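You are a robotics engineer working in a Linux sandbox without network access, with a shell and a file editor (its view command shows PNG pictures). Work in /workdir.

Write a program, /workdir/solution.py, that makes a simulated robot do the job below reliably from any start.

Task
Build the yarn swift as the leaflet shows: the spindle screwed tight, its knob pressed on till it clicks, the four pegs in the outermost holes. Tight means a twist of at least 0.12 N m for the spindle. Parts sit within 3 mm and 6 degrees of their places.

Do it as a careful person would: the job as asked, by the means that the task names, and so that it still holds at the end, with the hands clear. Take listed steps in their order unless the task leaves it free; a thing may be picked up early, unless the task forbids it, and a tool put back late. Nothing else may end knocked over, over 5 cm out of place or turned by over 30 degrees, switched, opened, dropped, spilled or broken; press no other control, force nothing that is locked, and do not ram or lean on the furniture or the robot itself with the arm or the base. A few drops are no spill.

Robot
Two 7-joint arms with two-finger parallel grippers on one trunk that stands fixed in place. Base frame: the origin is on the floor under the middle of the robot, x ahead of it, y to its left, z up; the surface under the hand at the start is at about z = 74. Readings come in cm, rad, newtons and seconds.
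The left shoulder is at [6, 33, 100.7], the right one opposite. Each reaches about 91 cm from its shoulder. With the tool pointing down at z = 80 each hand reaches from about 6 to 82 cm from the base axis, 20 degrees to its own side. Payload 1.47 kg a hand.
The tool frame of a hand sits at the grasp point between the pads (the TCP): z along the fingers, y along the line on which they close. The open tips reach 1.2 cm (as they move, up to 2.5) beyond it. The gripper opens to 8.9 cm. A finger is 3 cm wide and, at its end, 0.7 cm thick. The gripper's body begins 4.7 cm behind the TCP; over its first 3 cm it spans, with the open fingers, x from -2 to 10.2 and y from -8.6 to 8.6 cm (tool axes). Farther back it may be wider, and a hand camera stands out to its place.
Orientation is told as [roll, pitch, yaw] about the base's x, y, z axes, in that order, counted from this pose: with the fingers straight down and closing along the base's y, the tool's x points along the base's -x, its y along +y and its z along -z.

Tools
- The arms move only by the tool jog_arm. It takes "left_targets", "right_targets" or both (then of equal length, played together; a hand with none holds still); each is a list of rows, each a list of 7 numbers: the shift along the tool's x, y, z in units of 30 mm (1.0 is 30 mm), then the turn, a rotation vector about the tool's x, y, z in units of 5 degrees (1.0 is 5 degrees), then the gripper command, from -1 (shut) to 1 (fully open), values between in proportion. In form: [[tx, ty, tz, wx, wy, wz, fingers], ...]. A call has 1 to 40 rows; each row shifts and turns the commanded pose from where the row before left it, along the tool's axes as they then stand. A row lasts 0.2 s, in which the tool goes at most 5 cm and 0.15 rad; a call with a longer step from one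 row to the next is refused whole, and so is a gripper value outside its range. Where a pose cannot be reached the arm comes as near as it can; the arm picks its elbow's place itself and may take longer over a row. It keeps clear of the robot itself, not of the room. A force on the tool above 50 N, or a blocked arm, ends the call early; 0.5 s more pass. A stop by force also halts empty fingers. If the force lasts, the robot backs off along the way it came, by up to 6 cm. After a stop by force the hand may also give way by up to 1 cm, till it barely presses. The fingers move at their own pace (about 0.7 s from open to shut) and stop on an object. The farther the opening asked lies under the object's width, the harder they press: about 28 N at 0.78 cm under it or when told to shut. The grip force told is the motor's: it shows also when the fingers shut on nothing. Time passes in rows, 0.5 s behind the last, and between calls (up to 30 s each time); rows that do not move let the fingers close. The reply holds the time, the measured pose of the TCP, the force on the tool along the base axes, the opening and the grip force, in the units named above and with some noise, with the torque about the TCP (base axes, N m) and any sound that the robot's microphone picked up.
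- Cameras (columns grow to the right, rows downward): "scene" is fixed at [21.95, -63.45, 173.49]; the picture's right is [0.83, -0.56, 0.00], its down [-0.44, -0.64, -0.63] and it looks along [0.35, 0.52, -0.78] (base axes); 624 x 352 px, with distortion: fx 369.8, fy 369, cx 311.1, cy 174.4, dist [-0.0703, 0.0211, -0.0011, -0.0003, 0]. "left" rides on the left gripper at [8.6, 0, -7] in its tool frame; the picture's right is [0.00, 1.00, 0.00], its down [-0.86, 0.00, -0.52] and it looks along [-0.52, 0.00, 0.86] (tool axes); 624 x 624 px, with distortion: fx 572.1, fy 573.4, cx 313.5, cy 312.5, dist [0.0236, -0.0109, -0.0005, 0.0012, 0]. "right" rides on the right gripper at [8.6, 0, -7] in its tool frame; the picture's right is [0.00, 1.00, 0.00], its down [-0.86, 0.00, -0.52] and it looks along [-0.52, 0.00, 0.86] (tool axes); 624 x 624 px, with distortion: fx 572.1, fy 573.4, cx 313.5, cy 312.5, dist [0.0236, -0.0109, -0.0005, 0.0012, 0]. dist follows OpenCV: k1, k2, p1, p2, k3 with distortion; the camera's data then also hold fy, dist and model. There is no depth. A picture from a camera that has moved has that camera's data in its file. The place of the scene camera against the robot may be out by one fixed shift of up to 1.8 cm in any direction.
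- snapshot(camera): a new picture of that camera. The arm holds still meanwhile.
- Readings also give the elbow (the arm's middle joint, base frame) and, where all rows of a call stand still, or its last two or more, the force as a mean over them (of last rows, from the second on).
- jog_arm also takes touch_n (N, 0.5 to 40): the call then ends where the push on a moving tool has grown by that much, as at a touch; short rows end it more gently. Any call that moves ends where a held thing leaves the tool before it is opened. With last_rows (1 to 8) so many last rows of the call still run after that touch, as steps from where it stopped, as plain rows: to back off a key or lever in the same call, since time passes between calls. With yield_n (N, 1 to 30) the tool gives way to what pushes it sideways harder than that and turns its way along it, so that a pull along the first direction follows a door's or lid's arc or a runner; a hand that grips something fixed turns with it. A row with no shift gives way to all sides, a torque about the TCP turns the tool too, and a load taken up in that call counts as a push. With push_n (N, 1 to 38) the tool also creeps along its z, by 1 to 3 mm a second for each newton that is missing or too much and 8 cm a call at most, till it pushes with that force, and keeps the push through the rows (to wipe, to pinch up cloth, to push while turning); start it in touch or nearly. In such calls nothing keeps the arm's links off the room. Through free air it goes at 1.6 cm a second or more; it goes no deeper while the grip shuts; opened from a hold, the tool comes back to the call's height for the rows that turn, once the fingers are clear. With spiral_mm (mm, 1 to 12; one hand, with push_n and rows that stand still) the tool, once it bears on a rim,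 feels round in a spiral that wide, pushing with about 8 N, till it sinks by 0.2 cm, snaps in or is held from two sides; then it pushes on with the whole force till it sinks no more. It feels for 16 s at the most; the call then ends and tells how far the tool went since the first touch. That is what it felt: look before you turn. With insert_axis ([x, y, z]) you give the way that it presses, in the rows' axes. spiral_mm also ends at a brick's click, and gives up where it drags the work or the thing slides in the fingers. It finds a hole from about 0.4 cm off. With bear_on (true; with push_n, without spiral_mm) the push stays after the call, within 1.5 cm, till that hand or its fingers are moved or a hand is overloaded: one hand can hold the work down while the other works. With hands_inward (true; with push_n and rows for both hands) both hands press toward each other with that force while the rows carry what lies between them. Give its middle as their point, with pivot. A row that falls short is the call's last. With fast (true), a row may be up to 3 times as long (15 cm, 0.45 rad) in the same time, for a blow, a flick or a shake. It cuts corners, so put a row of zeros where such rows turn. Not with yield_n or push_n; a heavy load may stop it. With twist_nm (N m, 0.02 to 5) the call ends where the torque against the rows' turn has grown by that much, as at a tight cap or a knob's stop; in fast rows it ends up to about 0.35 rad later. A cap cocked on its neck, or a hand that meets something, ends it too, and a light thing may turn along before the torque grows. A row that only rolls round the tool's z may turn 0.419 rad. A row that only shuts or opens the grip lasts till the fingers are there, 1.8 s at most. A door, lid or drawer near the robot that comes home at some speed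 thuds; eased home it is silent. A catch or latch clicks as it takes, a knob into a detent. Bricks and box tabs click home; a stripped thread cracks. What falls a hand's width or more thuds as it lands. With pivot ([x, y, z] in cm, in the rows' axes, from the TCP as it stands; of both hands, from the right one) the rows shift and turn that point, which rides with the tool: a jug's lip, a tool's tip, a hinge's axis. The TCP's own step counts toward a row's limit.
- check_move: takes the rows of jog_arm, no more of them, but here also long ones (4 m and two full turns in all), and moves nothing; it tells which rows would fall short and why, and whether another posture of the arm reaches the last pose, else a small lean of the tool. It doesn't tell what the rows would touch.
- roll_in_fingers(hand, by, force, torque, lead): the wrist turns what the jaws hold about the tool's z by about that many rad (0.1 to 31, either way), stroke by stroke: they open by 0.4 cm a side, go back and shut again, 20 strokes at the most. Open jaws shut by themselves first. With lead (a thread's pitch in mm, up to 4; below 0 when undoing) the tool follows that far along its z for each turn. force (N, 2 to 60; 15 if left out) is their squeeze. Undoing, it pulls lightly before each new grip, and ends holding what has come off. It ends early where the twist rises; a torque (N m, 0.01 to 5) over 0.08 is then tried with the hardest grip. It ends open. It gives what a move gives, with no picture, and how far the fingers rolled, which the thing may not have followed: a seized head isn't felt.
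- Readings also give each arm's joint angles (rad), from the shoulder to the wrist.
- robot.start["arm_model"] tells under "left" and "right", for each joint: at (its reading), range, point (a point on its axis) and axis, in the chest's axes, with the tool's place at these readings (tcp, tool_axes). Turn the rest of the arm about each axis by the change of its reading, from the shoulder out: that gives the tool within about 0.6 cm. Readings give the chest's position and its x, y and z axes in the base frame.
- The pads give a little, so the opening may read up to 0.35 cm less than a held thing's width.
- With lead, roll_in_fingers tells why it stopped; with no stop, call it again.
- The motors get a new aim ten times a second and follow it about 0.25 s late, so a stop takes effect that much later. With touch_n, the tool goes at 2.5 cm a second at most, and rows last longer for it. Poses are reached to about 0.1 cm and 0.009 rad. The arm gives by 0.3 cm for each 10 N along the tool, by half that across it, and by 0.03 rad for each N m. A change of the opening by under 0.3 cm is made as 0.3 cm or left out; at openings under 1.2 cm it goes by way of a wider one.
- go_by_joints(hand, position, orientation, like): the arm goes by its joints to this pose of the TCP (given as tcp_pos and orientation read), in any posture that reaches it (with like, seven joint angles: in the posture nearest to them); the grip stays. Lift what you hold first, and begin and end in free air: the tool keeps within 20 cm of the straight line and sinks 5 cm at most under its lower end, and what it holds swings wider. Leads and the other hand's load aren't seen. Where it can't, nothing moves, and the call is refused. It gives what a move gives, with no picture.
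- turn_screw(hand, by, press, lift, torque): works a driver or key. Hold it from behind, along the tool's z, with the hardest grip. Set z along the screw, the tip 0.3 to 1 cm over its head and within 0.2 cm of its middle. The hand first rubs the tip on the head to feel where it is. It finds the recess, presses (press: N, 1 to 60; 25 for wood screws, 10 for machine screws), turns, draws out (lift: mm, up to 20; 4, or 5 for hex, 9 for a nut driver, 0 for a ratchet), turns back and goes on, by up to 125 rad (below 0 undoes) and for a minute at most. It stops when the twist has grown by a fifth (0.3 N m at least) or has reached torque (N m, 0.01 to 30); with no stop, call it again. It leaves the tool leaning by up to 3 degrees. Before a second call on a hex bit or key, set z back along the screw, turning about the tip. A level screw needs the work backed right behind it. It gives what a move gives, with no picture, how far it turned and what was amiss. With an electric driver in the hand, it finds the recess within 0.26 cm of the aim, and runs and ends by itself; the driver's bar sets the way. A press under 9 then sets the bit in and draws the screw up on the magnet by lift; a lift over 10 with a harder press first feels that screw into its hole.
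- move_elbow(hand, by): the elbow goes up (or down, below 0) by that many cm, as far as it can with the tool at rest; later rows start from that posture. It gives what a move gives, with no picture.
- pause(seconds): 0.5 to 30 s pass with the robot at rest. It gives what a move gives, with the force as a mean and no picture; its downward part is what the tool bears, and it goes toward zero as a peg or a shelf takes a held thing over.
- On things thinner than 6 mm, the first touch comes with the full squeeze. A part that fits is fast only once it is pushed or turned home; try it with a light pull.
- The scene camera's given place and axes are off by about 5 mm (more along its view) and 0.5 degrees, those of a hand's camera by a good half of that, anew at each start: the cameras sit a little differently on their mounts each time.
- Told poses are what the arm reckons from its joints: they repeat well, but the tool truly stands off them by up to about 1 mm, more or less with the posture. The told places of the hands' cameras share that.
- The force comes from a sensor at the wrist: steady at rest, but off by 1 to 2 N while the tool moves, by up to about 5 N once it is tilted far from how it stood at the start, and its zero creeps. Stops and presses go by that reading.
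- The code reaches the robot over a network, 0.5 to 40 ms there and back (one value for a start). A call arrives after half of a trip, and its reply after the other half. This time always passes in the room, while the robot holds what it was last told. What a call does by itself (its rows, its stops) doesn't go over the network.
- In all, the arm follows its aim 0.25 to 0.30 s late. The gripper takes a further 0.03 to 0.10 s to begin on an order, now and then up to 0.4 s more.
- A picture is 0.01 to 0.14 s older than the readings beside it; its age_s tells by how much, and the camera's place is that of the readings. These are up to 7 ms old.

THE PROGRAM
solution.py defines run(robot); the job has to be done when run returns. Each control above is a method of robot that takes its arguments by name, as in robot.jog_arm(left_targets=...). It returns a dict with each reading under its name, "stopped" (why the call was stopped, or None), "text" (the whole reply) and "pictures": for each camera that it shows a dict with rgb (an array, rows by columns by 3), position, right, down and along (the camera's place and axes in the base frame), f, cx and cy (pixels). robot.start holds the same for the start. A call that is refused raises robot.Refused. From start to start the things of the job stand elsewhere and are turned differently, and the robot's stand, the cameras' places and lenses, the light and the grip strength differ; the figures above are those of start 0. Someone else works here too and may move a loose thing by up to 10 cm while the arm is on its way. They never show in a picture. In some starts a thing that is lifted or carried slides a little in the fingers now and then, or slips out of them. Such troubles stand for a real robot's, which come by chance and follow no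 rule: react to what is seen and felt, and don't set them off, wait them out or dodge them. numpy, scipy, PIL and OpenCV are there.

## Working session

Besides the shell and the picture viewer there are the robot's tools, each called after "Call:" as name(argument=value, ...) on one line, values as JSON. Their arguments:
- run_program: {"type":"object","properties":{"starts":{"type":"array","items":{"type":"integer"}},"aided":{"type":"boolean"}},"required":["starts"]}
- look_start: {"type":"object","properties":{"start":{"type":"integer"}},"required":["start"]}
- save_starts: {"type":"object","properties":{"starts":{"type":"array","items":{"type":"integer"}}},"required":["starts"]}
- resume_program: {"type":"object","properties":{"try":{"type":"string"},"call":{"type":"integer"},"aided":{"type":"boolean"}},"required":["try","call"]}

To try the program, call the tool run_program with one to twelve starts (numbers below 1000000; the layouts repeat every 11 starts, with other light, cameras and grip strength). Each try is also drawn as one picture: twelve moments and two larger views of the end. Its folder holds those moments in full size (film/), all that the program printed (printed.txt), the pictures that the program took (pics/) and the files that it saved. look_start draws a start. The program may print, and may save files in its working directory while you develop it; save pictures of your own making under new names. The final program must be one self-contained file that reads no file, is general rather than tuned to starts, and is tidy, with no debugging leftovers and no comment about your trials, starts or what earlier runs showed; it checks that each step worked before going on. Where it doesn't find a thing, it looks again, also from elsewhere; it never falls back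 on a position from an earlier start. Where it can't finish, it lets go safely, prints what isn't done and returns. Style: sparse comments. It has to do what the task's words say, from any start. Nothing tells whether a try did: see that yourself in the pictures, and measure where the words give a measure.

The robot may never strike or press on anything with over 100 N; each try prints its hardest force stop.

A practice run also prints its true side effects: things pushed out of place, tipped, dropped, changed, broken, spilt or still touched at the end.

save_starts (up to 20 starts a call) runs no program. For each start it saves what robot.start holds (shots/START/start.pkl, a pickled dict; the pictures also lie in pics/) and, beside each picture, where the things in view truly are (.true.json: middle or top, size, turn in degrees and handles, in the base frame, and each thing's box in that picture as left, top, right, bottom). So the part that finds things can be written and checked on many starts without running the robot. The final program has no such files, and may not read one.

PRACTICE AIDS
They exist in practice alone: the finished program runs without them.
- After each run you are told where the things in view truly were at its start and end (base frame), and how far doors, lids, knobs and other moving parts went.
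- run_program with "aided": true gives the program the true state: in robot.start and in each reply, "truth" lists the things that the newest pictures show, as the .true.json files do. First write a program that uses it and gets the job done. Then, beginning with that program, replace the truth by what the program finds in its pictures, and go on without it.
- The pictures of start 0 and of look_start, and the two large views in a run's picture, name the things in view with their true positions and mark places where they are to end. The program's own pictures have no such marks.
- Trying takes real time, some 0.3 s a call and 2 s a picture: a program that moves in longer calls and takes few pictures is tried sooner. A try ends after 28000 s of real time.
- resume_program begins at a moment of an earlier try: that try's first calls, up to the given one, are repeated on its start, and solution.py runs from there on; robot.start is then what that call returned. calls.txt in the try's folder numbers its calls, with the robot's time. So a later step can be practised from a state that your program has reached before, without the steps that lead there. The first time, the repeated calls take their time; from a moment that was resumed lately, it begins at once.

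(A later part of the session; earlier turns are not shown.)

```bash
cd /workdir && cat src/i_job.py
```

```text
# ---------------------------------------------------------------- handling

PROBES = [np.zeros(3)] + [radius * heading(i * np.pi / 3 + 3.5 * radius) for radius in (0.17, 0.32) for i in (0, 2, 4, 1, 3, 5)]
STOUT = ("washer", "blue arm", "white arm", "hub disc")


def liking(marks):
    """A cost for tool poses close to marked ones: (arm, pose, cost) each."""
    def favour(arm, p, R):
        return sum(cost * ((norm(p - pose.p) < 0.8) & (np.sum(R * pose.R, (1, 2)) > 2.975))
                   for other, pose, cost in marks if other is arm)
    return favour


def close(a, b):
    return a.gap(b) @ np.array([1, 8]) < 2.2


def sits(thing, station):
    off = thing.pose.p - station.pose.p
    if not station.entry:
        return thing.station is station
    return norm(off[:2]) < 0.5 and off[2] < 0.28 and angle(thing.pose.axis, station.pose.axis) < 6 * DEG


class Handler(Cell):
    """Picks parts up, sets them down, and clears up after what goes wrong."""

    def __init__(self, robot):
        super().__init__(robot)
        self.moving, self.nudged, self.patience = [], [], 40

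    def insist(self, step):
        """Repeats a step until it tells that it is done."""
        for _ in range(30):
            try:
                self.recover()
                if step():
                    return
            except Trouble as trouble:
                self.patience -= 5 if isinstance(trouble, Stuck) else 1
                if self.patience < 0:
                    raise
                print(f"Trying again: {trouble}.")
        raise Stuck("a step failed time and again")

    def recover(self):
        """Empties the hands and finds what is lost."""
        for arm in self.arms:
            if arm.held:
                self.leave(arm, self.refuge(arm))
        self.search()

    def refuge(self, arm):
        """Where the held part can be put down; if the fingers reach past it, from a little above the table."""
        spots = waypoints(arm.held, self.things)
        for lift in 0, 0.5, 1.2, 2.5:
            stations = [Station(spot.support, spot.local.moved(lift * Z), spot.entry, spot.cost) for spot in spots
                        if not lift or spot.support.kind == "board"]
            costs = [self.stance(arm, station)[0] + station.cost + 3 * (station.entry > 0) for station in stations]
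            if np.isfinite(min(costs, default=np.inf)):
                return stations[np.argmin(costs)]
        raise Trouble(f"there is no place to put the {arm.held.kind} down")

    def approach(self, arm, tool, width, focus=None):
        hover = tool.back(HOVER)
        self.inspect(arm, [self.beside(arm, hover, width + SPARE), hover], width + SPARE, focus)

    def grip(self, arm, tool, width, kind):
        """Closes in from the hover pose and shuts the fingers."""
        if abs(arm.opening - width - SPARE) > 0.05:
            arm.fingers(width + SPARE)
        arm.settle(tool.back(HOVER), 0.08)
        for _ in range(2):
            if arm.feel(tool, 3.5):
                if norm(arm.pose.p - tool.p) > 0.4:
                    arm.run(line(arm.pose, tool.back(HOVER)))
                    raise Trouble(f"the fingers met something on their way to the {kind}")
                arm.run([arm.pose.moved(0.1 * Z)])
                break
            if norm(arm.pose.p - tool.p) < 0.08:
                break
        arm.span = width
        arm.fingers(0)
        if abs(arm.read("width") - width) > 0.2 + 0.05 * width:
            self.release(arm)
            raise Trouble(f"the fingers did not close on the {kind} as planned")

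    def release(self, arm):
        arm.held = None
        arm.fingers(arm.span + SPARE)
        arm.run(line(arm.pose, arm.pose.back(HOVER), 1.0))

    def take(self, route, failed):
        """Picks the part up; returns the arm and the station to bring it to, or None if it has to be planned anew."""
        thing, looked = route.thing, []
        if thing.kind == "knob" and not thing.entry:
            self.examine(thing)
        for _ in range(5):
            if self.lost or any(sits(thing, goal) for goal in route.goals):
                return None
            choice = route.first_move(liking(failed + looked))
            if choice is None:
                return self.unblock(route)
            arm, tool, grip, station = choice
            width = route.grips.widths[grip]
            if looked and looked[0][0] is arm and close(looked[0][1], tool):
                break
            self.approach(arm, tool, width, thing)
            looked = [(arm, tool, -1.5)]
        else:
            raise Trouble(f"the {thing.kind} does not keep still")
        failed.append((arm, tool, 1.5))
        self.grip(arm, tool, width, thing.kind)
        arm.held, arm.hold = thing, route.grips.poses[grip].inv().moved(arm.pose.local(tool.p) * [1, 0, 1])
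        entry, origin, thing.entry, thing.station = thing.entry, thing.station, 0.0, None
        corners = [arm.pose.moved(shift) for shift in (0 * Z, 0.45 * Z, 0.45 * Z + route.slide, route.slide + max(entry + 2.5, 5) * Z)]
        if arm.follow([pose for a, b in zip(corners, corners[1:]) for pose in line(a, b, 0.5)], touch_n=8):
            arm.feel(tool)
            thing.entry, thing.station = entry, origin
            self.release(arm)
            raise Trouble(f"the {thing.kind} does not come free")
        return arm, station

    def stance(self, arm, station, favour=None):
        """The cost and the tool's pose for setting the held part down at the station."""
        grips = Grips([arm.hold.inv()], [arm.span], [0])
        stances = Stances([arm], arm.held, grips, station.pose, station.entry, self.things, favour, ease=0.2)
        return stances.costs[0, 0], stances.tool(0, 0)

    def aim(self, arm, station):
        """Brings the held part over the station; returns the tool's pose that seats it, by close pictures."""
        thing, looked, above = arm.held, [], (station.entry + 1.0) * Z
        for _ in range(5):
            cost, tool = self.stance(arm, station, liking(looked))
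            if not np.isfinite(cost) or self.in_the_way(thing.at(station.pose), 0.1):
                raise Trouble(f"there is no room to set the {thing.kind} down")
            if looked and close(looked[0][1], tool):
                return tool
            try:
                views = self.inspect(arm, [self.beside(arm, tool.moved(above), None), tool.moved(above)])
            except Moved:
                looked = []
                continue
            if thing.shape.round and station.support.kind != "board" and station.support not in self.base:
                self.correct(arm, views, [station.support], (6, 4, 3), station.mouth)
            looked = [(arm, tool, -3.0)]
        raise Trouble(f"the {thing.kind}'s place does not keep still")

    def leave(self, arm, station):
        """Sets the held part down at the station and looks whether it stays there."""
        thing = arm.held
        for count in (4, 7) if thing.kind == "knob" else (4, 7, 13):
            seat = self.aim(arm, station)
            if not self.insert(arm, seat, station, PROBES[:count if station.entry and thing.kind not in STOUT else 1]):
                continue
            if station.rocks and self.swung_away(arm, station):
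                arm.run(line(arm.pose, arm.pose.moved((station.entry + 1) * Z), 0.3))
                continue
            thing.station, thing.entry = station, station.entry
            self.release(arm)
            self.inspect(arm, [arm.pose], focus=thing)
            return
        raise Trouble(f"the {thing.kind} does not go in")

    def swung_away(self, arm, station):
        """Whether a picture shows that the rotor has turned from under the held part."""
        mouth, view = station.mouth, arm.view()
        view.pose = view.pose.moved(arm.offset)
        self.follow_swift([view])
        return norm(station.mouth - mouth) > 0.9

    def insert(self, arm, seat, station, probes):
        """Lowers the held part to its seat; where it bears on a rim, feels for the hole around that place."""
        lower = self.ease_in if station.rocks else self.push_in
        rim = station.entry
        for probe in probes:
            arm.settle(seat.moved(probe + (rim + 0.35) * Z))
            if lower(arm, seat.moved(probe), station.entry):
                return True
            left = arm.pose.p[2] - seat.p[2]
            rim = max(left, station.entry)
            arm.run(line(arm.pose, arm.pose.moved((rim + 0.35 - left) * Z), 0.15), still=3)
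        return False

    @staticmethod
    def push_in(arm, seat, entry):
        def left():
            return arm.pose.p[2] - seat.p[2]

        mouth = seat.moved(max(entry - 0.35, 0) * Z)
        arm.follow(line(arm.pose, mouth, 0.13) + line(mouth, seat.moved(-0.15 * Z), 0.25), touch_n=3)
        if entry and arm.held.kind in STOUT:
            for _ in range(3):
                before = left()
                if before > 0.25:
                    arm.feel(arm.pose.moved(-(before + 0.1) * Z), 6, 0.2)
                if left() > max(before - 0.15, 0.55):
                    arm.follow([], 3, push_n=4, spiral_mm=3, insert_axis=(-Z @ arm.pose.R).tolist())
                    arm.follow(line(arm.pose, seat.moved((left() + 0.25) * Z), 0.15), still=2)
                    break
        elif 0.25 < left() < entry - 0.2:
            arm.feel(arm.pose.moved(-(left() + 0.1) * Z), 6, 0.15)
        return left() < (max(0.25, 0.3 * entry) if entry else 0.6)

    @staticmethod
    def ease_in(arm, seat, entry):
        """Creeps in and stops just short of the seat: a jolt rocks the rotor, which flips its pegs out."""
        unloaded = arm.read("contact_force")
        for _ in range(40):
            left, push = arm.pose.p[2] - seat.p[2], arm.read("contact_force") - unloaded
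            if push[2] > 1.4 + (left < 0.6) * norm(push[:2]):
                return False
            if left < 0.38:
                return True
            step = 0.1 if left > entry - 0.8 else 0.3 if left > 1.1 else 0.15
            arm.run([arm.pose.moved(-step * Z)], still=3)
        return False

    def in_the_way(self, ghost, margin):
        return [thing for thing in self.free if thing not in self.moving and footprint_gap(ghost, thing) < margin and
                thing.pose(thing.shape.points)[:, 2].max() > ghost.pose(ghost.shape.points)[:, 2].min() - 0.3]

    def bring(self, thing, goals):
        """Moves a part until the pictures show it at one of the goals."""
        routes, failed = [], []

        def step():
            if any(sits(thing, goal) or goal.support in self.lost + self.free for goal in goals):
                return True
            if len(goals) == 1:
                self.clear(thing, goals[0])
            route = routes.pop() if routes else Route(self.arms, thing, goals, self.things)
            taken = self.take(route, failed)
            if taken:
                self.leave(*taken)
                routes.append(route)
            return False

        self.moving.append(thing)
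        try:
            self.insist(step)
        finally:
            self.moving.remove(thing)

    def park(self, thing):
        self.bring(thing, waypoints(thing, self.things))

    def clear(self, part, goal):
        """Parks the parts that are where this one is to go, or that it would put out of reach."""
        ghost, others = part.at(goal.pose), self.but(part)
        for thing in self.free:
            if thing in self.moving or footprint_gap(ghost, thing) > 6:
                continue
            if part.shape.round:
                hinders = thing in self.in_the_way(ghost, 0.5)
            else:
                grips = grips_of(thing.kind)
                now, then = ((Stances(self.arms, thing, grips, thing.pose, thing.entry, room).costs + grips.costs).min()
                             for room in (others, others + [ghost]))
                hinders = footprint_gap(ghost, thing) < 0.7 or then > now + 2
            if hinders:
                self.park(thing)

    def unblock(self, route):
        """Gets at the route's part by moving another part or the rotor aside, or by shoving it into the open."""
        thing, ends = route.thing, [route.thing, route.thing.at(route.goals[0].pose)]
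        neighbours = sorted((other for other in self.free if other not in self.moving),
                            key=lambda other: min(footprint_gap(end, other) for end in ends))
        for count in range(1, min(len(neighbours), 4) + 1):
            for aside in [neighbours[count - 1:count], neighbours[:count]][:count]:
                if Route(self.arms, thing, route.goals, self.but(*aside)).first_move():
                    return self.park(aside[-1])
        if not thing.entry:
            away = thing.middle - self.foot.pose.p
            by = wrap(np.arctan2(away[1], away[0]) - self.rotor[0].pose.yaw - np.pi / 4, np.pi / 2) if self.rotor else 0
            if norm(away) < 24 and abs(by) > 0.15 and self.swivel(self.rotor, self.rotor[0], by) or self.nudge(thing):
                return None
        self.refute(thing)
        raise Stuck(f"no way was found to handle the {thing.kind}")

    def nudge(self, thing):
        def worth(option):
            return option[0] + sum(2 for tool, slide in self.nudged if norm(tool.p - option[2].p) < 4 and slide @ option[3] > 0)

        options, before = list(nudges(self.arms, thing, self.things)), thing.middle
        if not options:
            return False
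        _, arm, tool, slide = min(options, key=worth)
        self.approach(arm, tool, 0.0, thing)
        if self.lost or norm(thing.middle - before) > 0.5:
            return True
        tool = tool.moved(thing.middle - before)
        self.nudged.append((tool, slide))
        arm.fingers(0)
        if not arm.feel(tool.moved(0.45 * Z), 3):
            arm.feel(tool, 3, 0.15)
        if norm(arm.pose.p - tool.p) < 1:
            arm.feel(arm.pose.moved(slide), 10)
        arm.run([arm.pose.moved(0.3 * Z)])
        arm.feel(arm.pose.back(HOVER), 6, 1.0)
        thing.pose = thing.pose.moved(slide)
        self.lose(thing)
        return True

    def swivel(self, group, bar, by):
        """Turns the base or the rotor about the spindle by one of its bars, if that can be gripped."""
        grips = grips_of(bar.kind)
        stances = Stances(self.arms, bar, grips, bar.pose, 0.0, self.things)
        costs = stances.costs + grips.costs
        best, grip = np.unravel_index(np.argmin(costs), costs.shape)
        if not np.isfinite(costs.min()):
            return False
        arm, hold = self.arms[best], bar.pose.inv() @ stances.tool(best, grip)
        self.approach(arm, bar.pose @ hold, grips.widths[grip])
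        self.grip(arm, bar.pose @ hold, grips.widths[grip], bar.kind)
        start, hub, by = arm.pose, self.foot.pose.p, np.clip(by, -0.5, 0.5)
        arm.follow([start.turned(turn(Z * yaw), hub) for yaw in np.linspace(0, by, int(abs(by) / 0.03) + 3)], touch_n=10)
        move(group, Pose().turned(turn(Z * wrap(arm.pose.yaw - start.yaw)), hub))
        self.release(arm)
        return True


# ---------------------------------------------------------------- the job

class Builder(Handler):
    def __init__(self, robot):
        super().__init__(robot)
        foot, blue, white, cross_foot, *self.pegs, washer, hub_disc, knob, crank_grip, spindle, crank_pin = self.parts
        self.spindle, self.knob, self.facing = spindle, knob, None
        self.places = {
            cross_foot: Station(foot, level([0, 0, 0], np.pi / 2), 2.4),
            spindle: Station(foot, Pose([0, 0, 0.4]), 2.0),
            washer: Station(spindle, Pose([0, 0, 3.2]), 4.5),
            blue: Station(spindle, level([0, 0, 3.97], np.pi / 4), 3.7),
            white: Station(blue, level([0, 0, 0], -np.pi / 2), 3.7),
            hub_disc: Station(spindle, Pose([0, 0, 5.77]), 1.9),
            knob: Station(spindle, Pose([0, 0, 6.7]), 1.0),
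            **{peg: Station(bar, Pose([side * PEG_HOLE, 0, 0.3]), 1.5, rocks=True)
               for peg, (bar, side) in zip(self.pegs, [(white, -1), (white, 1), (blue, 1), (blue, -1)])},
            crank_pin: Station(white, Pose([CRANK_HOLE, 0, 0.3]), 1.5, rocks=True),
            crank_grip: Station(crank_pin, Pose([0, 0, 2.1]), 4.1, rocks=True),
        }

    @property
    def missing(self):
        return [thing for thing in self.places if thing not in self.base + self.rotor]

    @property
    def clicked(self):
        return max(self.heard.rfind("snap"), self.heard.rfind("click")) > self.heard.rfind("pop")

    def build(self):
        self.survey()
        if np.sin(self.foot.pose.yaw) > 0:
            self.foot.pose = self.foot.pose @ level([0, 0, 0], np.pi)
        self.facing = self.foot.pose.yaw
        self.assemble()

    def assemble(self):
        for _ in range(5):
            while self.missing:
                self.mount(self.missing[0])
                if self.knob in self.base and not self.clicked:
                    self.base.remove(self.knob)
            self.insist(self.true_up)
            if not self.missing:
                return
        raise Trouble("parts keep leaving their places")

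    def mount(self, thing):
        if thing is self.spindle:
            self.insist(self.tighten)
        elif thing is self.knob:
            self.heard = ""
            self.insist(self.press)
        else:
            thing = self.easiest_peg(thing) if thing in self.pegs else thing
            self.bring(thing, [self.places[thing]])
        for arm in self.arms:
            arm.balked.clear()
        place = self.places[thing]
        if place.support in self.base + self.rotor:
            thing.station, thing.pose = place, level(place.pose.p, thing.pose.yaw) if thing.kind == "blue arm" else place.pose
            (self.rotor if thing.kind == "blue arm" or place.support in self.rotor else self.base).append(thing)

    def easiest_peg(self, first):
        """Gives the first peg's hole to the free peg that is easiest to bring there."""
        def effort(peg):
            direct = Route(self.arms, peg, [self.places[first]], self.things, direct=True)
            direct.first_move()
            return min(direct.cost, FAIR + HOP) + 0.01 * norm(peg.middle - self.places[first].mouth)

        best = min((peg for peg in self.pegs if peg in self.free), key=effort, default=first)
        self.places[first], self.places[best] = self.places[best], self.places[first]
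        return best

    def tighten(self):
        """Runs the spindle down by its collar, stroke by stroke, and proves the twist with a slow last stroke."""
        def collar(yaw):
            return Pose(self.foot.pose.p + 5.35 * Z, tool_axes(outward + np.pi + yaw))

        def stroke(count, step, twist):
            arm.settle(collar(2.1), 0.06)
            idle = arm.read("torque")[2]
            arm.fingers(0)
            if abs(arm.read("width") - 3.0) > 0.35:
                arm.fingers(4.6)
                raise Trouble("the fingers did not close on the spindle's collar")
            path = [arm.pose @ level([0, 0, 0], step * max(i, 0)) for i in range(-3, count + 1)]
            wound = np.clip(arm.read("torque")[2] - idle, -0.08, 0.2 * twist)
            stopped = arm.follow(path, push_n=8, twist_nm=float(twist - wound))
            arm.fingers(4.6)
            arm.run([collar(yaw) for yaw in np.linspace(wrap(arm.pose.yaw - collar(0).yaw), 2.1, 16)])
            return "torque" in (stopped or "")

        spindle, seat, arm = self.spindle, self.places[self.spindle], self.nearest_arm
        fresh = spindle.station is not seat
        if fresh:
            self.bring(spindle, [Station(self.foot, Pose([0, 0, 1.15]), 1.25)])
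        outward = np.arctan2(*(self.foot.pose.p - arm.chain.shoulder)[1::-1])
        hover = collar(2.1).back(HOVER)
        self.inspect(arm, [self.beside(arm, hover, 4.6), hover], 4.6, spindle)
        if self.lost or not close(hover, collar(2.1).back(HOVER)):
            return False
        arm.settle(collar(2.1).back(HOVER), 0.08)
        if arm.feel(collar(2.1)):
            raise Trouble("the fingers met something on their way to the collar")
        spindle.station = seat
        snug = any(stroke(*((14, 0.3) if fresh and i < 5 else (35, 0.12)), 0.09) for i in range(12))
        tight = snug and stroke(36, 0.0175, 0.2)
        arm.run(line(arm.pose, collar(2.1).back(HOVER)))
        self.inspect(arm, [self.beside(arm, hover, 4.6), hover], 4.6, spindle)
        if not (tight and spindle in self.things and sits(spindle, seat)):
            raise Trouble("the spindle is not yet tight on its seat")
        return True

    def press(self):
        """Sets the knob on the spindle's tip and presses it with the shut fingertips until it clicks."""
        knob, seat = self.knob, self.places[self.knob]
        self.bring(knob, [Station(self.spindle, Pose([0, 0, 6.85]), 0.85)])
        grips = Grips([Pose([0, 0, 2.3 + finger_reach(0)], tool_axes(0))], [0.0], [0])
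        stances = Stances(self.arms, knob, grips, seat.pose, 1.0, self.things)
        best, hub = np.argmin(stances.costs[:, 0]), seat.pose.p
        arm, tool = self.arms[best], stances.tool(best, 0)
        self.inspect(arm, [tool.back(3)], 0.0, knob)
        if self.lost:
            return False
        tool = tool.moved(seat.pose.p - hub)
        arm.settle(tool.back(1.2), 0.08)
        if not arm.feel(tool.back(-0.3), 3, 0.25):
            arm.run(line(arm.pose, tool.back(HOVER)))
            raise Trouble("the knob is not under the fingertips")
        for force in 16, 24, 32, 38:
            if not self.clicked:
                arm.follow([], 10, push_n=force, yield_n=2)
        arm.follow(line(arm.pose, arm.pose.back(HOVER)))
        arm.run(line(arm.pose, tool.back(HOVER)))
        if not self.clicked:
            raise Trouble("the knob did not click")
        return True

    def true_up(self):
        """Looks the swift over: takes back what has left its place, and turns base and rotor as the leaflet shows."""
        views = [view.shaded() for view in self.overview(self.nearest_arm)]
        for bar in self.rotor[:2]:
            fit([bar], views, [1e-4] * 5 + [0.03], (8, 5, 3), self.things, Pose(self.foot.pose.p))
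        supports = [self.places[thing].support for thing in self.rotor]
        for thing in self.rotor[2:]:
            if thing in supports or self.on_station(thing, views) > LIKELY and sits(thing, thing.station):
                thing.pose = thing.station.pose
            else:
                self.lose(thing)
        if self.missing:
            return True
        blue, cross_foot = self.rotor[0], self.base[1]
        for group, bar, off, most in ((self.base + self.rotor, cross_foot, self.foot.pose.yaw - self.facing, 5 * DEG),
                                      (self.rotor, blue, blue.pose.yaw - self.places[blue].pose.yaw, 4 * DEG)):
            if abs(wrap(off)) > most and self.swivel(group, bar, -wrap(off)):
                return False
        return True

    def withdraw(self):
        """Puts down what the hands hold and takes them out of the way."""
        for arm in self.arms:
            with contextlib.suppress(Trouble):
                if arm.held:
                    self.recover()
            with contextlib.suppress(Trouble):
                if arm.held:
                    arm.feel(arm.pose.moved(-25 * Z), 3)
                    self.release(arm)
        with contextlib.suppress(Trouble):
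            self.make_way_for(None)


def run(robot):
    builder = Builder(robot)
    try:
        builder.build()
        print("The yarn swift is built.")
    except Trouble as trouble:
        undone = ", ".join(thing.kind for thing in builder.missing) or "the last look at the swift"
        print(f"Stopped: {trouble}. Not done: {undone}.")
    builder.withdraw()
```

```bash
cd /workdir && cat src/a_head.py src/b_shapes.py src/c_world.py
```

```text
"""Builds the yarn swift of the leaflet with two arms and their hand cameras. Lengths are in cm."""
import contextlib
import copy
import functools
import itertools

import cv2
import numpy as np
from scipy.optimize import linprog
from scipy.spatial.transform import Rotation

DEG = np.pi / 180
X, Y, Z = np.eye(3)
TOOL_DOWN = np.diag([-1.0, 1.0, -1.0])
TABLE, BOARD_TOP, ABOVE_PEGS = 74.0, 74.9, 85.3
TABLE_MIDDLE, TABLE_HALF = np.array([62.0, 0.0]), np.array([40.0, 66.0])
OPEN, LINK_RADIUS = 8.9, 6.0
LIKELY, SURE = 0.3, 0.55


# ---------------------------------------------------------------- geometry

def unit(v):
    return v / np.maximum(np.linalg.norm(v, axis=-1, keepdims=True), 1e-12)


def norm(v):
    return np.linalg.norm(v, axis=-1)


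def turn(vector):
    return Rotation.from_rotvec(vector).as_matrix()


def turn_of(matrix):
    return Rotation.from_matrix(matrix).as_rotvec()


def angle(a, b):
    return np.arccos(np.clip(np.sum(unit(a) * unit(b), axis=-1), -1, 1))


def swing(a, b):
    """The shortest turn that takes direction a to b."""
    axis = np.cross(a, b)
    if norm(axis) < 1e-9:
        axis = np.cross(a, X if abs(a[0]) < 0.9 else Y)
    return turn(unit(axis) * angle(a, b))


def wrap(a, period=2 * np.pi):
    return (a + period / 2) % period - period / 2


def heading(yaw):
    return np.array([np.cos(yaw), np.sin(yaw), 0.0])


def grid(one, other, reach, step):
    steps = np.arange(-round(reach / step), round(reach / step) + 1) * step
    return (steps[:, None, None] * one + steps[:, None] * other).reshape(-1, 3)


class Pose:
    def __init__(self, p=(0, 0, 0), R=None):
        self.p = np.array(p, float)
        self.R = np.eye(3) if R is None else np.array(R, float)

    def __matmul__(self, other):
        return Pose(self(other.p), self.R @ other.R)

    def __call__(self, points):
        return np.asarray(points) @ self.R.T + self.p

    def local(self, points):
        return (np.asarray(points) - self.p) @ self.R

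    def inv(self):
        return Pose(-self.R.T @ self.p, self.R.T)

    def moved(self, shift):
        return Pose(self.p + shift, self.R)

    def back(self, distance):
        return self.moved(-distance * self.axis)

    def turned(self, R, about):
        return Pose(about + R @ (self.p - about), R @ self.R)

    def toward(self, other, share):
        return Pose(self.p + share * (other.p - self.p), turn(share * turn_of(other.R @ self.R.T)) @ self.R)

    def gap(self, other):
        return norm(self.p - other.p), norm(turn_of(self.R @ other.R.T))

    @property
    def axis(self):
        return self.R[:, 2]

    @property
    def yaw(self):
        return np.arctan2(self.R[1, 0], self.R[0, 0])


def level(p, yaw=0.0):
    return Pose(p, turn(Z * yaw))


CAMERA = Pose([8.64, 0, -7], turn(-Y * np.arcsin(0.51716)) @ turn(Z * np.pi / 2))


# ---------------------------------------------------------------- shapes

class Solid:
    """A shape made from a flat outline (counter-clockwise), with its edges, skin and distance field."""
    CELL = 0.025

    def __init__(self, outline, paints):
        self.outline = np.array(outline, float)
        count = len(self.outline)
        self.paints = [paints] * count if isinstance(paints, str) else paints
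        self.runs = np.roll(self.outline, -1, 0) - self.outline
        self.normals = unit(self.runs[:, ::-1] * [1, -1])
        before = np.roll(self.normals, 1, 0)
        self.convex = before[:, 0] * self.normals[:, 1] - before[:, 1] * self.normals[:, 0] > 1e-6
        self._edges, self._skin = [], []

    def add_edges(self, points, tangent, one, other, paint):
        rows = np.broadcast_arrays(points, tangent, one, other)
        self._edges.append([r.reshape(-1, 3) for r in rows] + [np.full(rows[0].size // 3, PAINTS.index(paint))])

    def add_skin(self, points, normal, paint):
        rows = np.broadcast_arrays(points, normal)
        self._skin.append([r.reshape(-1, 3) for r in rows] + [np.full(rows[0].size // 3, PAINTS.index(paint))])

    def along(self, i, spacing):
        count = int(np.ceil(norm(self.runs[i]) / spacing))
        return self.outline[i] + self.runs[i] * ((np.arange(count) + 0.5) / count)[:, None]

    def finish(self, outlines):
        self.points, self.tangents, self.one, self.other, self.paint = map(np.concatenate, zip(*self._edges))
        self.skin, self.skin_normals, self.skin_paint = map(np.concatenate, zip(*self._skin))
        self.sharp = np.sum(self.one * self.other, 1) < 0.5
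        self.low, self.high = self.points.min(0), self.points.max(0)
        self.middle, self.radius = (self.low + self.high) / 2, norm(self.high - self.low) / 2
        self.corners = np.array(list(itertools.product(*zip(self.low, self.high))))
        corners = np.concatenate(outlines)
        self.origin = corners.min(0) - 1.5
        mask = np.zeros(np.ceil((corners.max(0) + 1.5 - self.origin) / self.CELL).astype(int)[::-1], np.uint8)
        for outline in outlines:
            cv2.fillPoly(mask, [np.round((outline - self.origin) / self.CELL * 16).astype(np.int32)], 1, shift=4)
        outside, inside = (cv2.distanceTransform(m, cv2.DIST_L2, 5) for m in (1 - mask, mask))
        self.field = (outside - inside + mask) * self.CELL

    def balls(self):
        """Balls (x, y, z, radius) that cover the solid."""
        counts = np.ceil((self.high - self.low) / (0.7 if self.round else 1.1)).astype(int)
        cell = (self.high - self.low) / counts
        centres = self.low + cell * (np.indices(counts).reshape(3, -1).T + 0.5)
        centres = centres[self.distance(centres) < 0.3 * cell.max()]
        return np.c_[centres, np.full(len(centres), 0.7 * cell.max())]

    def flat_distance(self, a, b):
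        cell = (np.stack([a, b], -1) - self.origin) / self.CELL
        near = np.clip(np.round(cell), 0, np.array(self.field.shape[::-1]) - 1).astype(int)
        beyond = np.maximum(norm(cell - near) - 1, 0) * self.CELL
        return self.field[near[..., 1], near[..., 0]] + beyond

    def contour(self, eye, creases=True):
        """Which edge samples may show from the eye, and which of those lie on the silhouette."""
        sight = eye - self.points
        one, other = np.sum(sight * self.one, 1) > 0, np.sum(sight * self.other, 1) > 0
        index = np.flatnonzero((one != other) | (one & self.sharp & creases))
        return index, (one != other)[index]

    def hides(self, points, eye, margin):
        """Whether the solid, grown by margin, lies between the points and the eye."""
        ray = unit(eye - points) + 1e-9
        a, b = (self.low - 0.2 - points) / ray, (self.high + 0.2 - points) / ray
        enter = np.maximum(np.minimum(a, b).max(1), 0.1 + 3 * max(margin, 0))
        leave = np.minimum(np.maximum(a, b).min(1), norm(eye - points))
        hidden = np.zeros(len(points), bool)
        i = np.flatnonzero(leave > enter)
        if len(i):
            steps = enter[i, None] + (leave - enter)[i, None] * np.linspace(0, 1, 20)
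            hidden[i] = (self.distance(points[i, None] + ray[i, None] * steps[..., None]) < margin).any(1)
        return hidden


class Lathe(Solid):
    """An outline of (radius, height) spun about z."""
    round = True

    def __init__(self, outline, paints, facets=48):
        super().__init__(outline, paints)
        phi = np.arange(facets) * 2 * np.pi / facets

        def spin(flat, at):
            flat = np.atleast_2d(flat)[:, None]
            return np.stack(np.broadcast_arrays(flat[..., 0] * np.cos(at), flat[..., 0] * np.sin(at), flat[..., 1]), -1)

        half = np.pi / facets
        for i, (corner, run, normal) in enumerate(zip(self.outline, self.runs, self.normals)):
            if corner[0] > 0 and self.convex[i]:
                at = phi if corner[0] > 0.75 else phi[::2]
                self.add_edges(spin(corner, at), spin([1, 0], at + np.pi / 2), spin(self.normals[i - 1], at),
                               spin(normal, at), self.paints[i])
            if corner[0] + run[0] / 2 > 0:
                self.add_skin(spin(self.along(i, 0.35), phi[::3]), spin(normal, phi[::3]), self.paints[i])
                if abs(run[1]) > 0:
                    self.add_edges(spin(self.along(i, 0.15), phi), spin(unit(run), phi), spin(normal, phi - half),
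                                   spin(normal, phi + half), self.paints[i])
        self.finish([self.outline, self.outline * [-1, 1]])

    def distance(self, points):
        return self.flat_distance(np.hypot(points[..., 0], points[..., 1]), points[..., 2])


class Prism(Solid):
    """An outline in (x, z) drawn out along y, with bores (x, radius, bottom, top) along z."""
    round = False

    def __init__(self, outline, width, paint, bores=(), spacing=0.3):
        super().__init__(outline, paint)
        self.half, self.bores = width / 2, bores

        def lift(flat, y=0.0):
            flat = np.atleast_2d(flat)[:, None]
            return np.stack(np.broadcast_arrays(flat[..., 0], np.atleast_1d(y), flat[..., 1]), -1)

        count = int(np.ceil(width / spacing))
        across = (np.arange(count) + 0.5) * width / count - self.half
        for i, (corner, run, normal) in enumerate(zip(self.outline, self.runs, self.normals)):
            if self.convex[i]:
                self.add_edges(lift(corner, across), Y, lift(self.normals[i - 1]), lift(normal), paint)
            self.add_skin(lift(self.along(i, 2 * spacing), across[::2]), lift(normal), paint)
            for side in (-1, 1):
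                self.add_edges(lift(self.along(i, spacing), side * self.half), lift(unit(run)), lift(normal),
                               side * Y, paint)
                self.add_skin(lift(self.along(i, 2 * spacing) - 0.1 * normal, side * self.half), side * Y, paint)
        out = np.array([heading(a) for a in np.arange(24) * np.pi / 12])
        for x, radius, bottom, top in bores:
            for z, normal in ((bottom, -Z), (top, Z)):
                self.add_edges([x, 0, z] + radius * out, np.cross(Z, out), -out, normal, paint)
        self.finish([self.outline])

    def distance(self, points):
        flat, side = self.flat_distance(points[..., 0], points[..., 2]), np.abs(points[..., 1]) - self.half
        distance = np.hypot(np.maximum(flat, 0), np.maximum(side, 0)) + np.minimum(np.maximum(flat, side), 0)
        for x, radius, _, _ in self.bores:
            distance = np.maximum(distance, radius - np.hypot(points[..., 0] - x, points[..., 1]))
        return distance


def block(length, width, height, paint, bores=(), spacing=0.3):
    outline = [(-length / 2, 0), (length / 2, 0), (length / 2, height), (-length / 2, height)]
    return Prism(outline, width, paint, bores, spacing)


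def lap_bar(length, width, height, paint, notch_up, bore, holes=()):
    a, n, h = length / 2, width / 2 + 0.03, height
    outline = [(-a, 0), (a, 0), (a, h), (n + 0.1, h), (n, h - 0.1), (n, h / 2), (-n, h / 2), (-n, h - 0.1),
               (-n - 0.1, h), (-a, h)]
    if not notch_up:
        outline = [(-x, h - z) for x, z in outline]
    bores = [(0, bore, 0, h / 2) if notch_up else (0, bore, h / 2, h)] + [(x, 0.54, 0, h) for x in holes]
    return Prism(outline, width, paint, bores)


def ring(outer, inner, height, paint):
    return Lathe([(inner, 0), (outer, 0), (outer, height), (inner, height)], paint)


def dome(radius, centre, start, count):
    return [(radius * np.sin(a), centre + radius * np.cos(a)) for a in np.linspace(start, 0, count)]


# The least and the most of log(red / green), log(blue / green) and log brightness against the grey board.
COLOURS = {
    "wood": [(0.17, -0.53, 0.0), (0.33, -0.26, 1.4)],
    "dark": [(0.22, -0.42, -0.9), (0.46, -0.14, 0.5)],
    "blue": [(-0.75, 0.06, -0.9), (-0.3, 0.26, 1.4)],
    "white": [(-0.04, -0.13, 0.45), (0.09, 0.03, 1.4)],
    "yellow": [(0.05, -1.3, 0.0), (0.25, -0.68, 1.4)],
    "green": [(-0.8, -0.65, -0.8), (-0.38, -0.35, 0.9)],
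    "pink": [(0.36, 0.05, 0.0), (0.68, 0.22, 1.4)],
    "red": [(0.65, -0.3, -0.6), (1.4, 0.0, 1.2)],
    "grey": [(-0.05, -0.06, -0.6), (0.05, 0.06, 0.35)],
    "steel": [(-0.06, -0.12, -0.8), (0.1, 0.06, 1.2)],
}
PAINTS = list(COLOURS)
PEG_HOLE, CRANK_HOLE, KNOB_CENTRE = 15.5, 6.0, 0.9 * Z
ARM_HOLES = [side * (PEG_HOLE - 3 * i) for side in (-1, 1) for i in range(3)]
SHAPES = {
    "foot": lap_bar(23, 3.6, 2.4, "dark", True, 0.4),
    "cross foot": lap_bar(23, 3.6, 2.4, "wood", False, 0.45),
    "blue arm": lap_bar(34, 3, 1.8, "blue", True, 0.73, ARM_HOLES),
    "white arm": lap_bar(34, 3, 1.8, "white", False, 0.73, ARM_HOLES + [CRANK_HOLE]),
    "washer": ring(2.07, 0.73, 0.8, "white"),
    "hub disc": ring(1.7, 0.73, 0.8, "yellow"),
    "spindle": Lathe([(0, 0), (0.27, 0), (0.37, 0.12), (0.37, 2.0), (1.5, 2.0), (1.5, 3.13), (1.43, 3.2), (0.7, 3.2),
                      (0.7, 6.55), (0.58, 6.7), (0.45, 6.7), (0.45, 7.6), (0.35, 7.7), (0, 7.7)],
                     ["steel"] * 3 + ["wood"] * 11),
    "knob": Lathe([(0, 1.2), (0.48, 1.2), (0.48, 0)] + dome(1.4, 0.9, 2.27, 10), "green"),
    "peg": Lathe([(0, 0), (0.38, 0), (0.5, 0.15), (0.5, 1.5), (1.2, 1.5), (1.2, 1.9), (0.65, 2.45)]
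                 + dome(1.0, 8.6, 2.43, 9), ["wood"] * 7 + ["pink"] * 9),
    "crank pin": Lathe([(0, 0), (0.38, 0), (0.5, 0.15), (0.5, 1.5), (0.9, 1.5), (0.9, 2.1), (0.4, 2.1), (0.4, 6.05),
                        (0.3, 6.2), (0, 6.2)], "wood"),
    "crank grip": Lathe([(0.46, 0), (0.8, 0), (1.05, 0.8), (1.05, 2.8), (0.8, 3.6), (0.46, 3.6)], "red"),
    "board": Prism([(-17, -1), (17, -1), (17, 0.9), (-17, 0.9)], 82, "grey", spacing=1.0),
    "long rack": block(22.5, 3.55, 2, "dark", [(x, 0.54, 0, 2) for x in (-9.45, -3.15, 3.15, 9.45)]),
    "short rack": block(10.9, 3.55, 2, "dark", [(3.75, 0.54, 0, 2), (-3.75, 0.45, 0, 2)]),
    "rail": block(4.8, 1, 0.6, "dark"),
    "dowel": Lathe([(0, 0), (0.35, 0), (0.35, 1.1), (0, 1.1)], "dark"),
    "leaflet": Prism([(0, 0), (19.3, 0), (14, 26.5), (13.5, 26.5)], 42, "white", spacing=1.0),
}
FIXTURES = [("long rack", 10.5, -27.45, 90), ("short rack", 10, 23.75, 90), ("dowel", 10, 35.4, 0)]
FIXTURES += [("rail", -1.5, y, 0) for y in (-17.2, -19.8, -26.4, -28.6)]


# ---------------------------------------------------------------- things and room

class Trouble(Exception):
    """A step did not go as planned; the message tells what was seen or felt."""


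class Moved(Trouble):
    """The swift was found away from where it had been."""


class Stuck(Trouble):
    """A part is not to be found or not to be reached."""


class Thing:
    def __init__(self, kind, pose, loose=True, shape=None):
        self.kind, self.shape, self.pose, self.loose = kind, shape or SHAPES[kind], pose, loose
        self.entry, self.station = 0.0, None

    def at(self, pose):
        return Thing(self.kind, pose, self.loose)

    @property
    def middle(self):
        return self.pose(self.shape.middle)


def clearance(centres, radii, things, cap=2.0):
    """The least gap between each set of balls (centres [..., ball, 3]) and the things or the table."""
    radii = np.broadcast_to(radii, centres.shape[:-1])
    gap = np.minimum(centres[..., 2] - TABLE - radii, cap)
    flat = centres.reshape(-1, 3)
    low, high = flat.min(0) - radii.max() - cap, flat.max(0) + radii.max() + cap
    for thing in things:
        box = thing.pose(thing.shape.corners)
        if (box.min(0) > high).any() or (box.max(0) < low).any():
            continue
        near = centres[..., 2] - radii - box[:, 2].max() < gap
        local = thing.pose.local(centres[near])
        gap[near] = np.minimum(gap[near], thing.shape.distance(local) - radii[near])
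    return gap.min(-1)


def finger_reach(width):
    """How far the fingertips stand beyond the TCP."""
    return np.sqrt(5.5 ** 2 - (width / 2 - 0.9) ** 2) - 2.94


@functools.lru_cache(None)
def hand_balls(width):
    """Balls (x, y, z, radius) that cover the hand in the tool frame; the fingers' come first."""
    y, z = width / 2, finger_reach(width)
    finger = [(x, y + 0.35, z - back, 0.35) for x in (-1.22, -0.6, 0, 0.6, 1.22) for back in np.arange(0.33, 4, 0.57)]
    finger += [(x, y + 0.35, z - 0.13, 0.13) for x in (-1.38, 1.38)]
    finger += [(x, y + 0.95, z - back, 0.45) for x in (-0.4, 0.4) for back in (1.4, 2.1, 2.8, 3.5, 4.2)]
    hinge = np.array([y + 1.0, z - 4.8])
    knuckle = np.array([np.interp(width, [0, 4.4, 8.9], at) for at in ([4.7, 6.4, 8.0], [-4.3, -5.3, -6.8])])
    finger += [(x, *(hinge + share * ([2.0, -6.8] - hinge)), 0.7) for x in (-0.9, 0.9) for share in (0, 0.4)]
    finger += [(0, *(hinge + share * (knuckle - hinge)), 1.1) for share in (0.4, 0.7, 1)]
    body = [(x, y, -6.1, 1.7) for x in (-1.1, 1.1) for y in (-4.1, -2, 0, 2, 4.1)]
    body += [(0, y, -9.6, 3.5) for y in (-2.7, 0, 2.7)] + [(0, y, -13.8, 4.2) for y in (-1.9, 1.9)]
    body += [(0, 0, z, 4.7) for z in (-17.5, -21.5, -25.5)]
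    body += [(9.0, 0, -8.1, 2.7), (6.3, 0, -10.0, 1.4), (4.5, 0, -11.2, 1.4), (-4.3, 0, -10.2, 2.9)]
    finger = np.array(finger)
    return np.concatenate([finger, finger * [1, -1, 1, 1], body])


def placed(balls, p, R):
    """The centres of balls that ride with many tool poses."""
    return p[:, None] + balls[..., :3] @ R.transpose(0, 2, 1)


def stack(poses):
    return np.array([pose.p for pose in poses]), np.array([pose.R for pose in poses])


def line(start, end, step=1.0, step_turn=0.08):
    distance, twist = start.gap(end)
    count = int(max(1, np.ceil(distance / step), np.ceil(twist / step_turn)))
    return [start.toward(end, (i + 1) / count) for i in range(count)]
```

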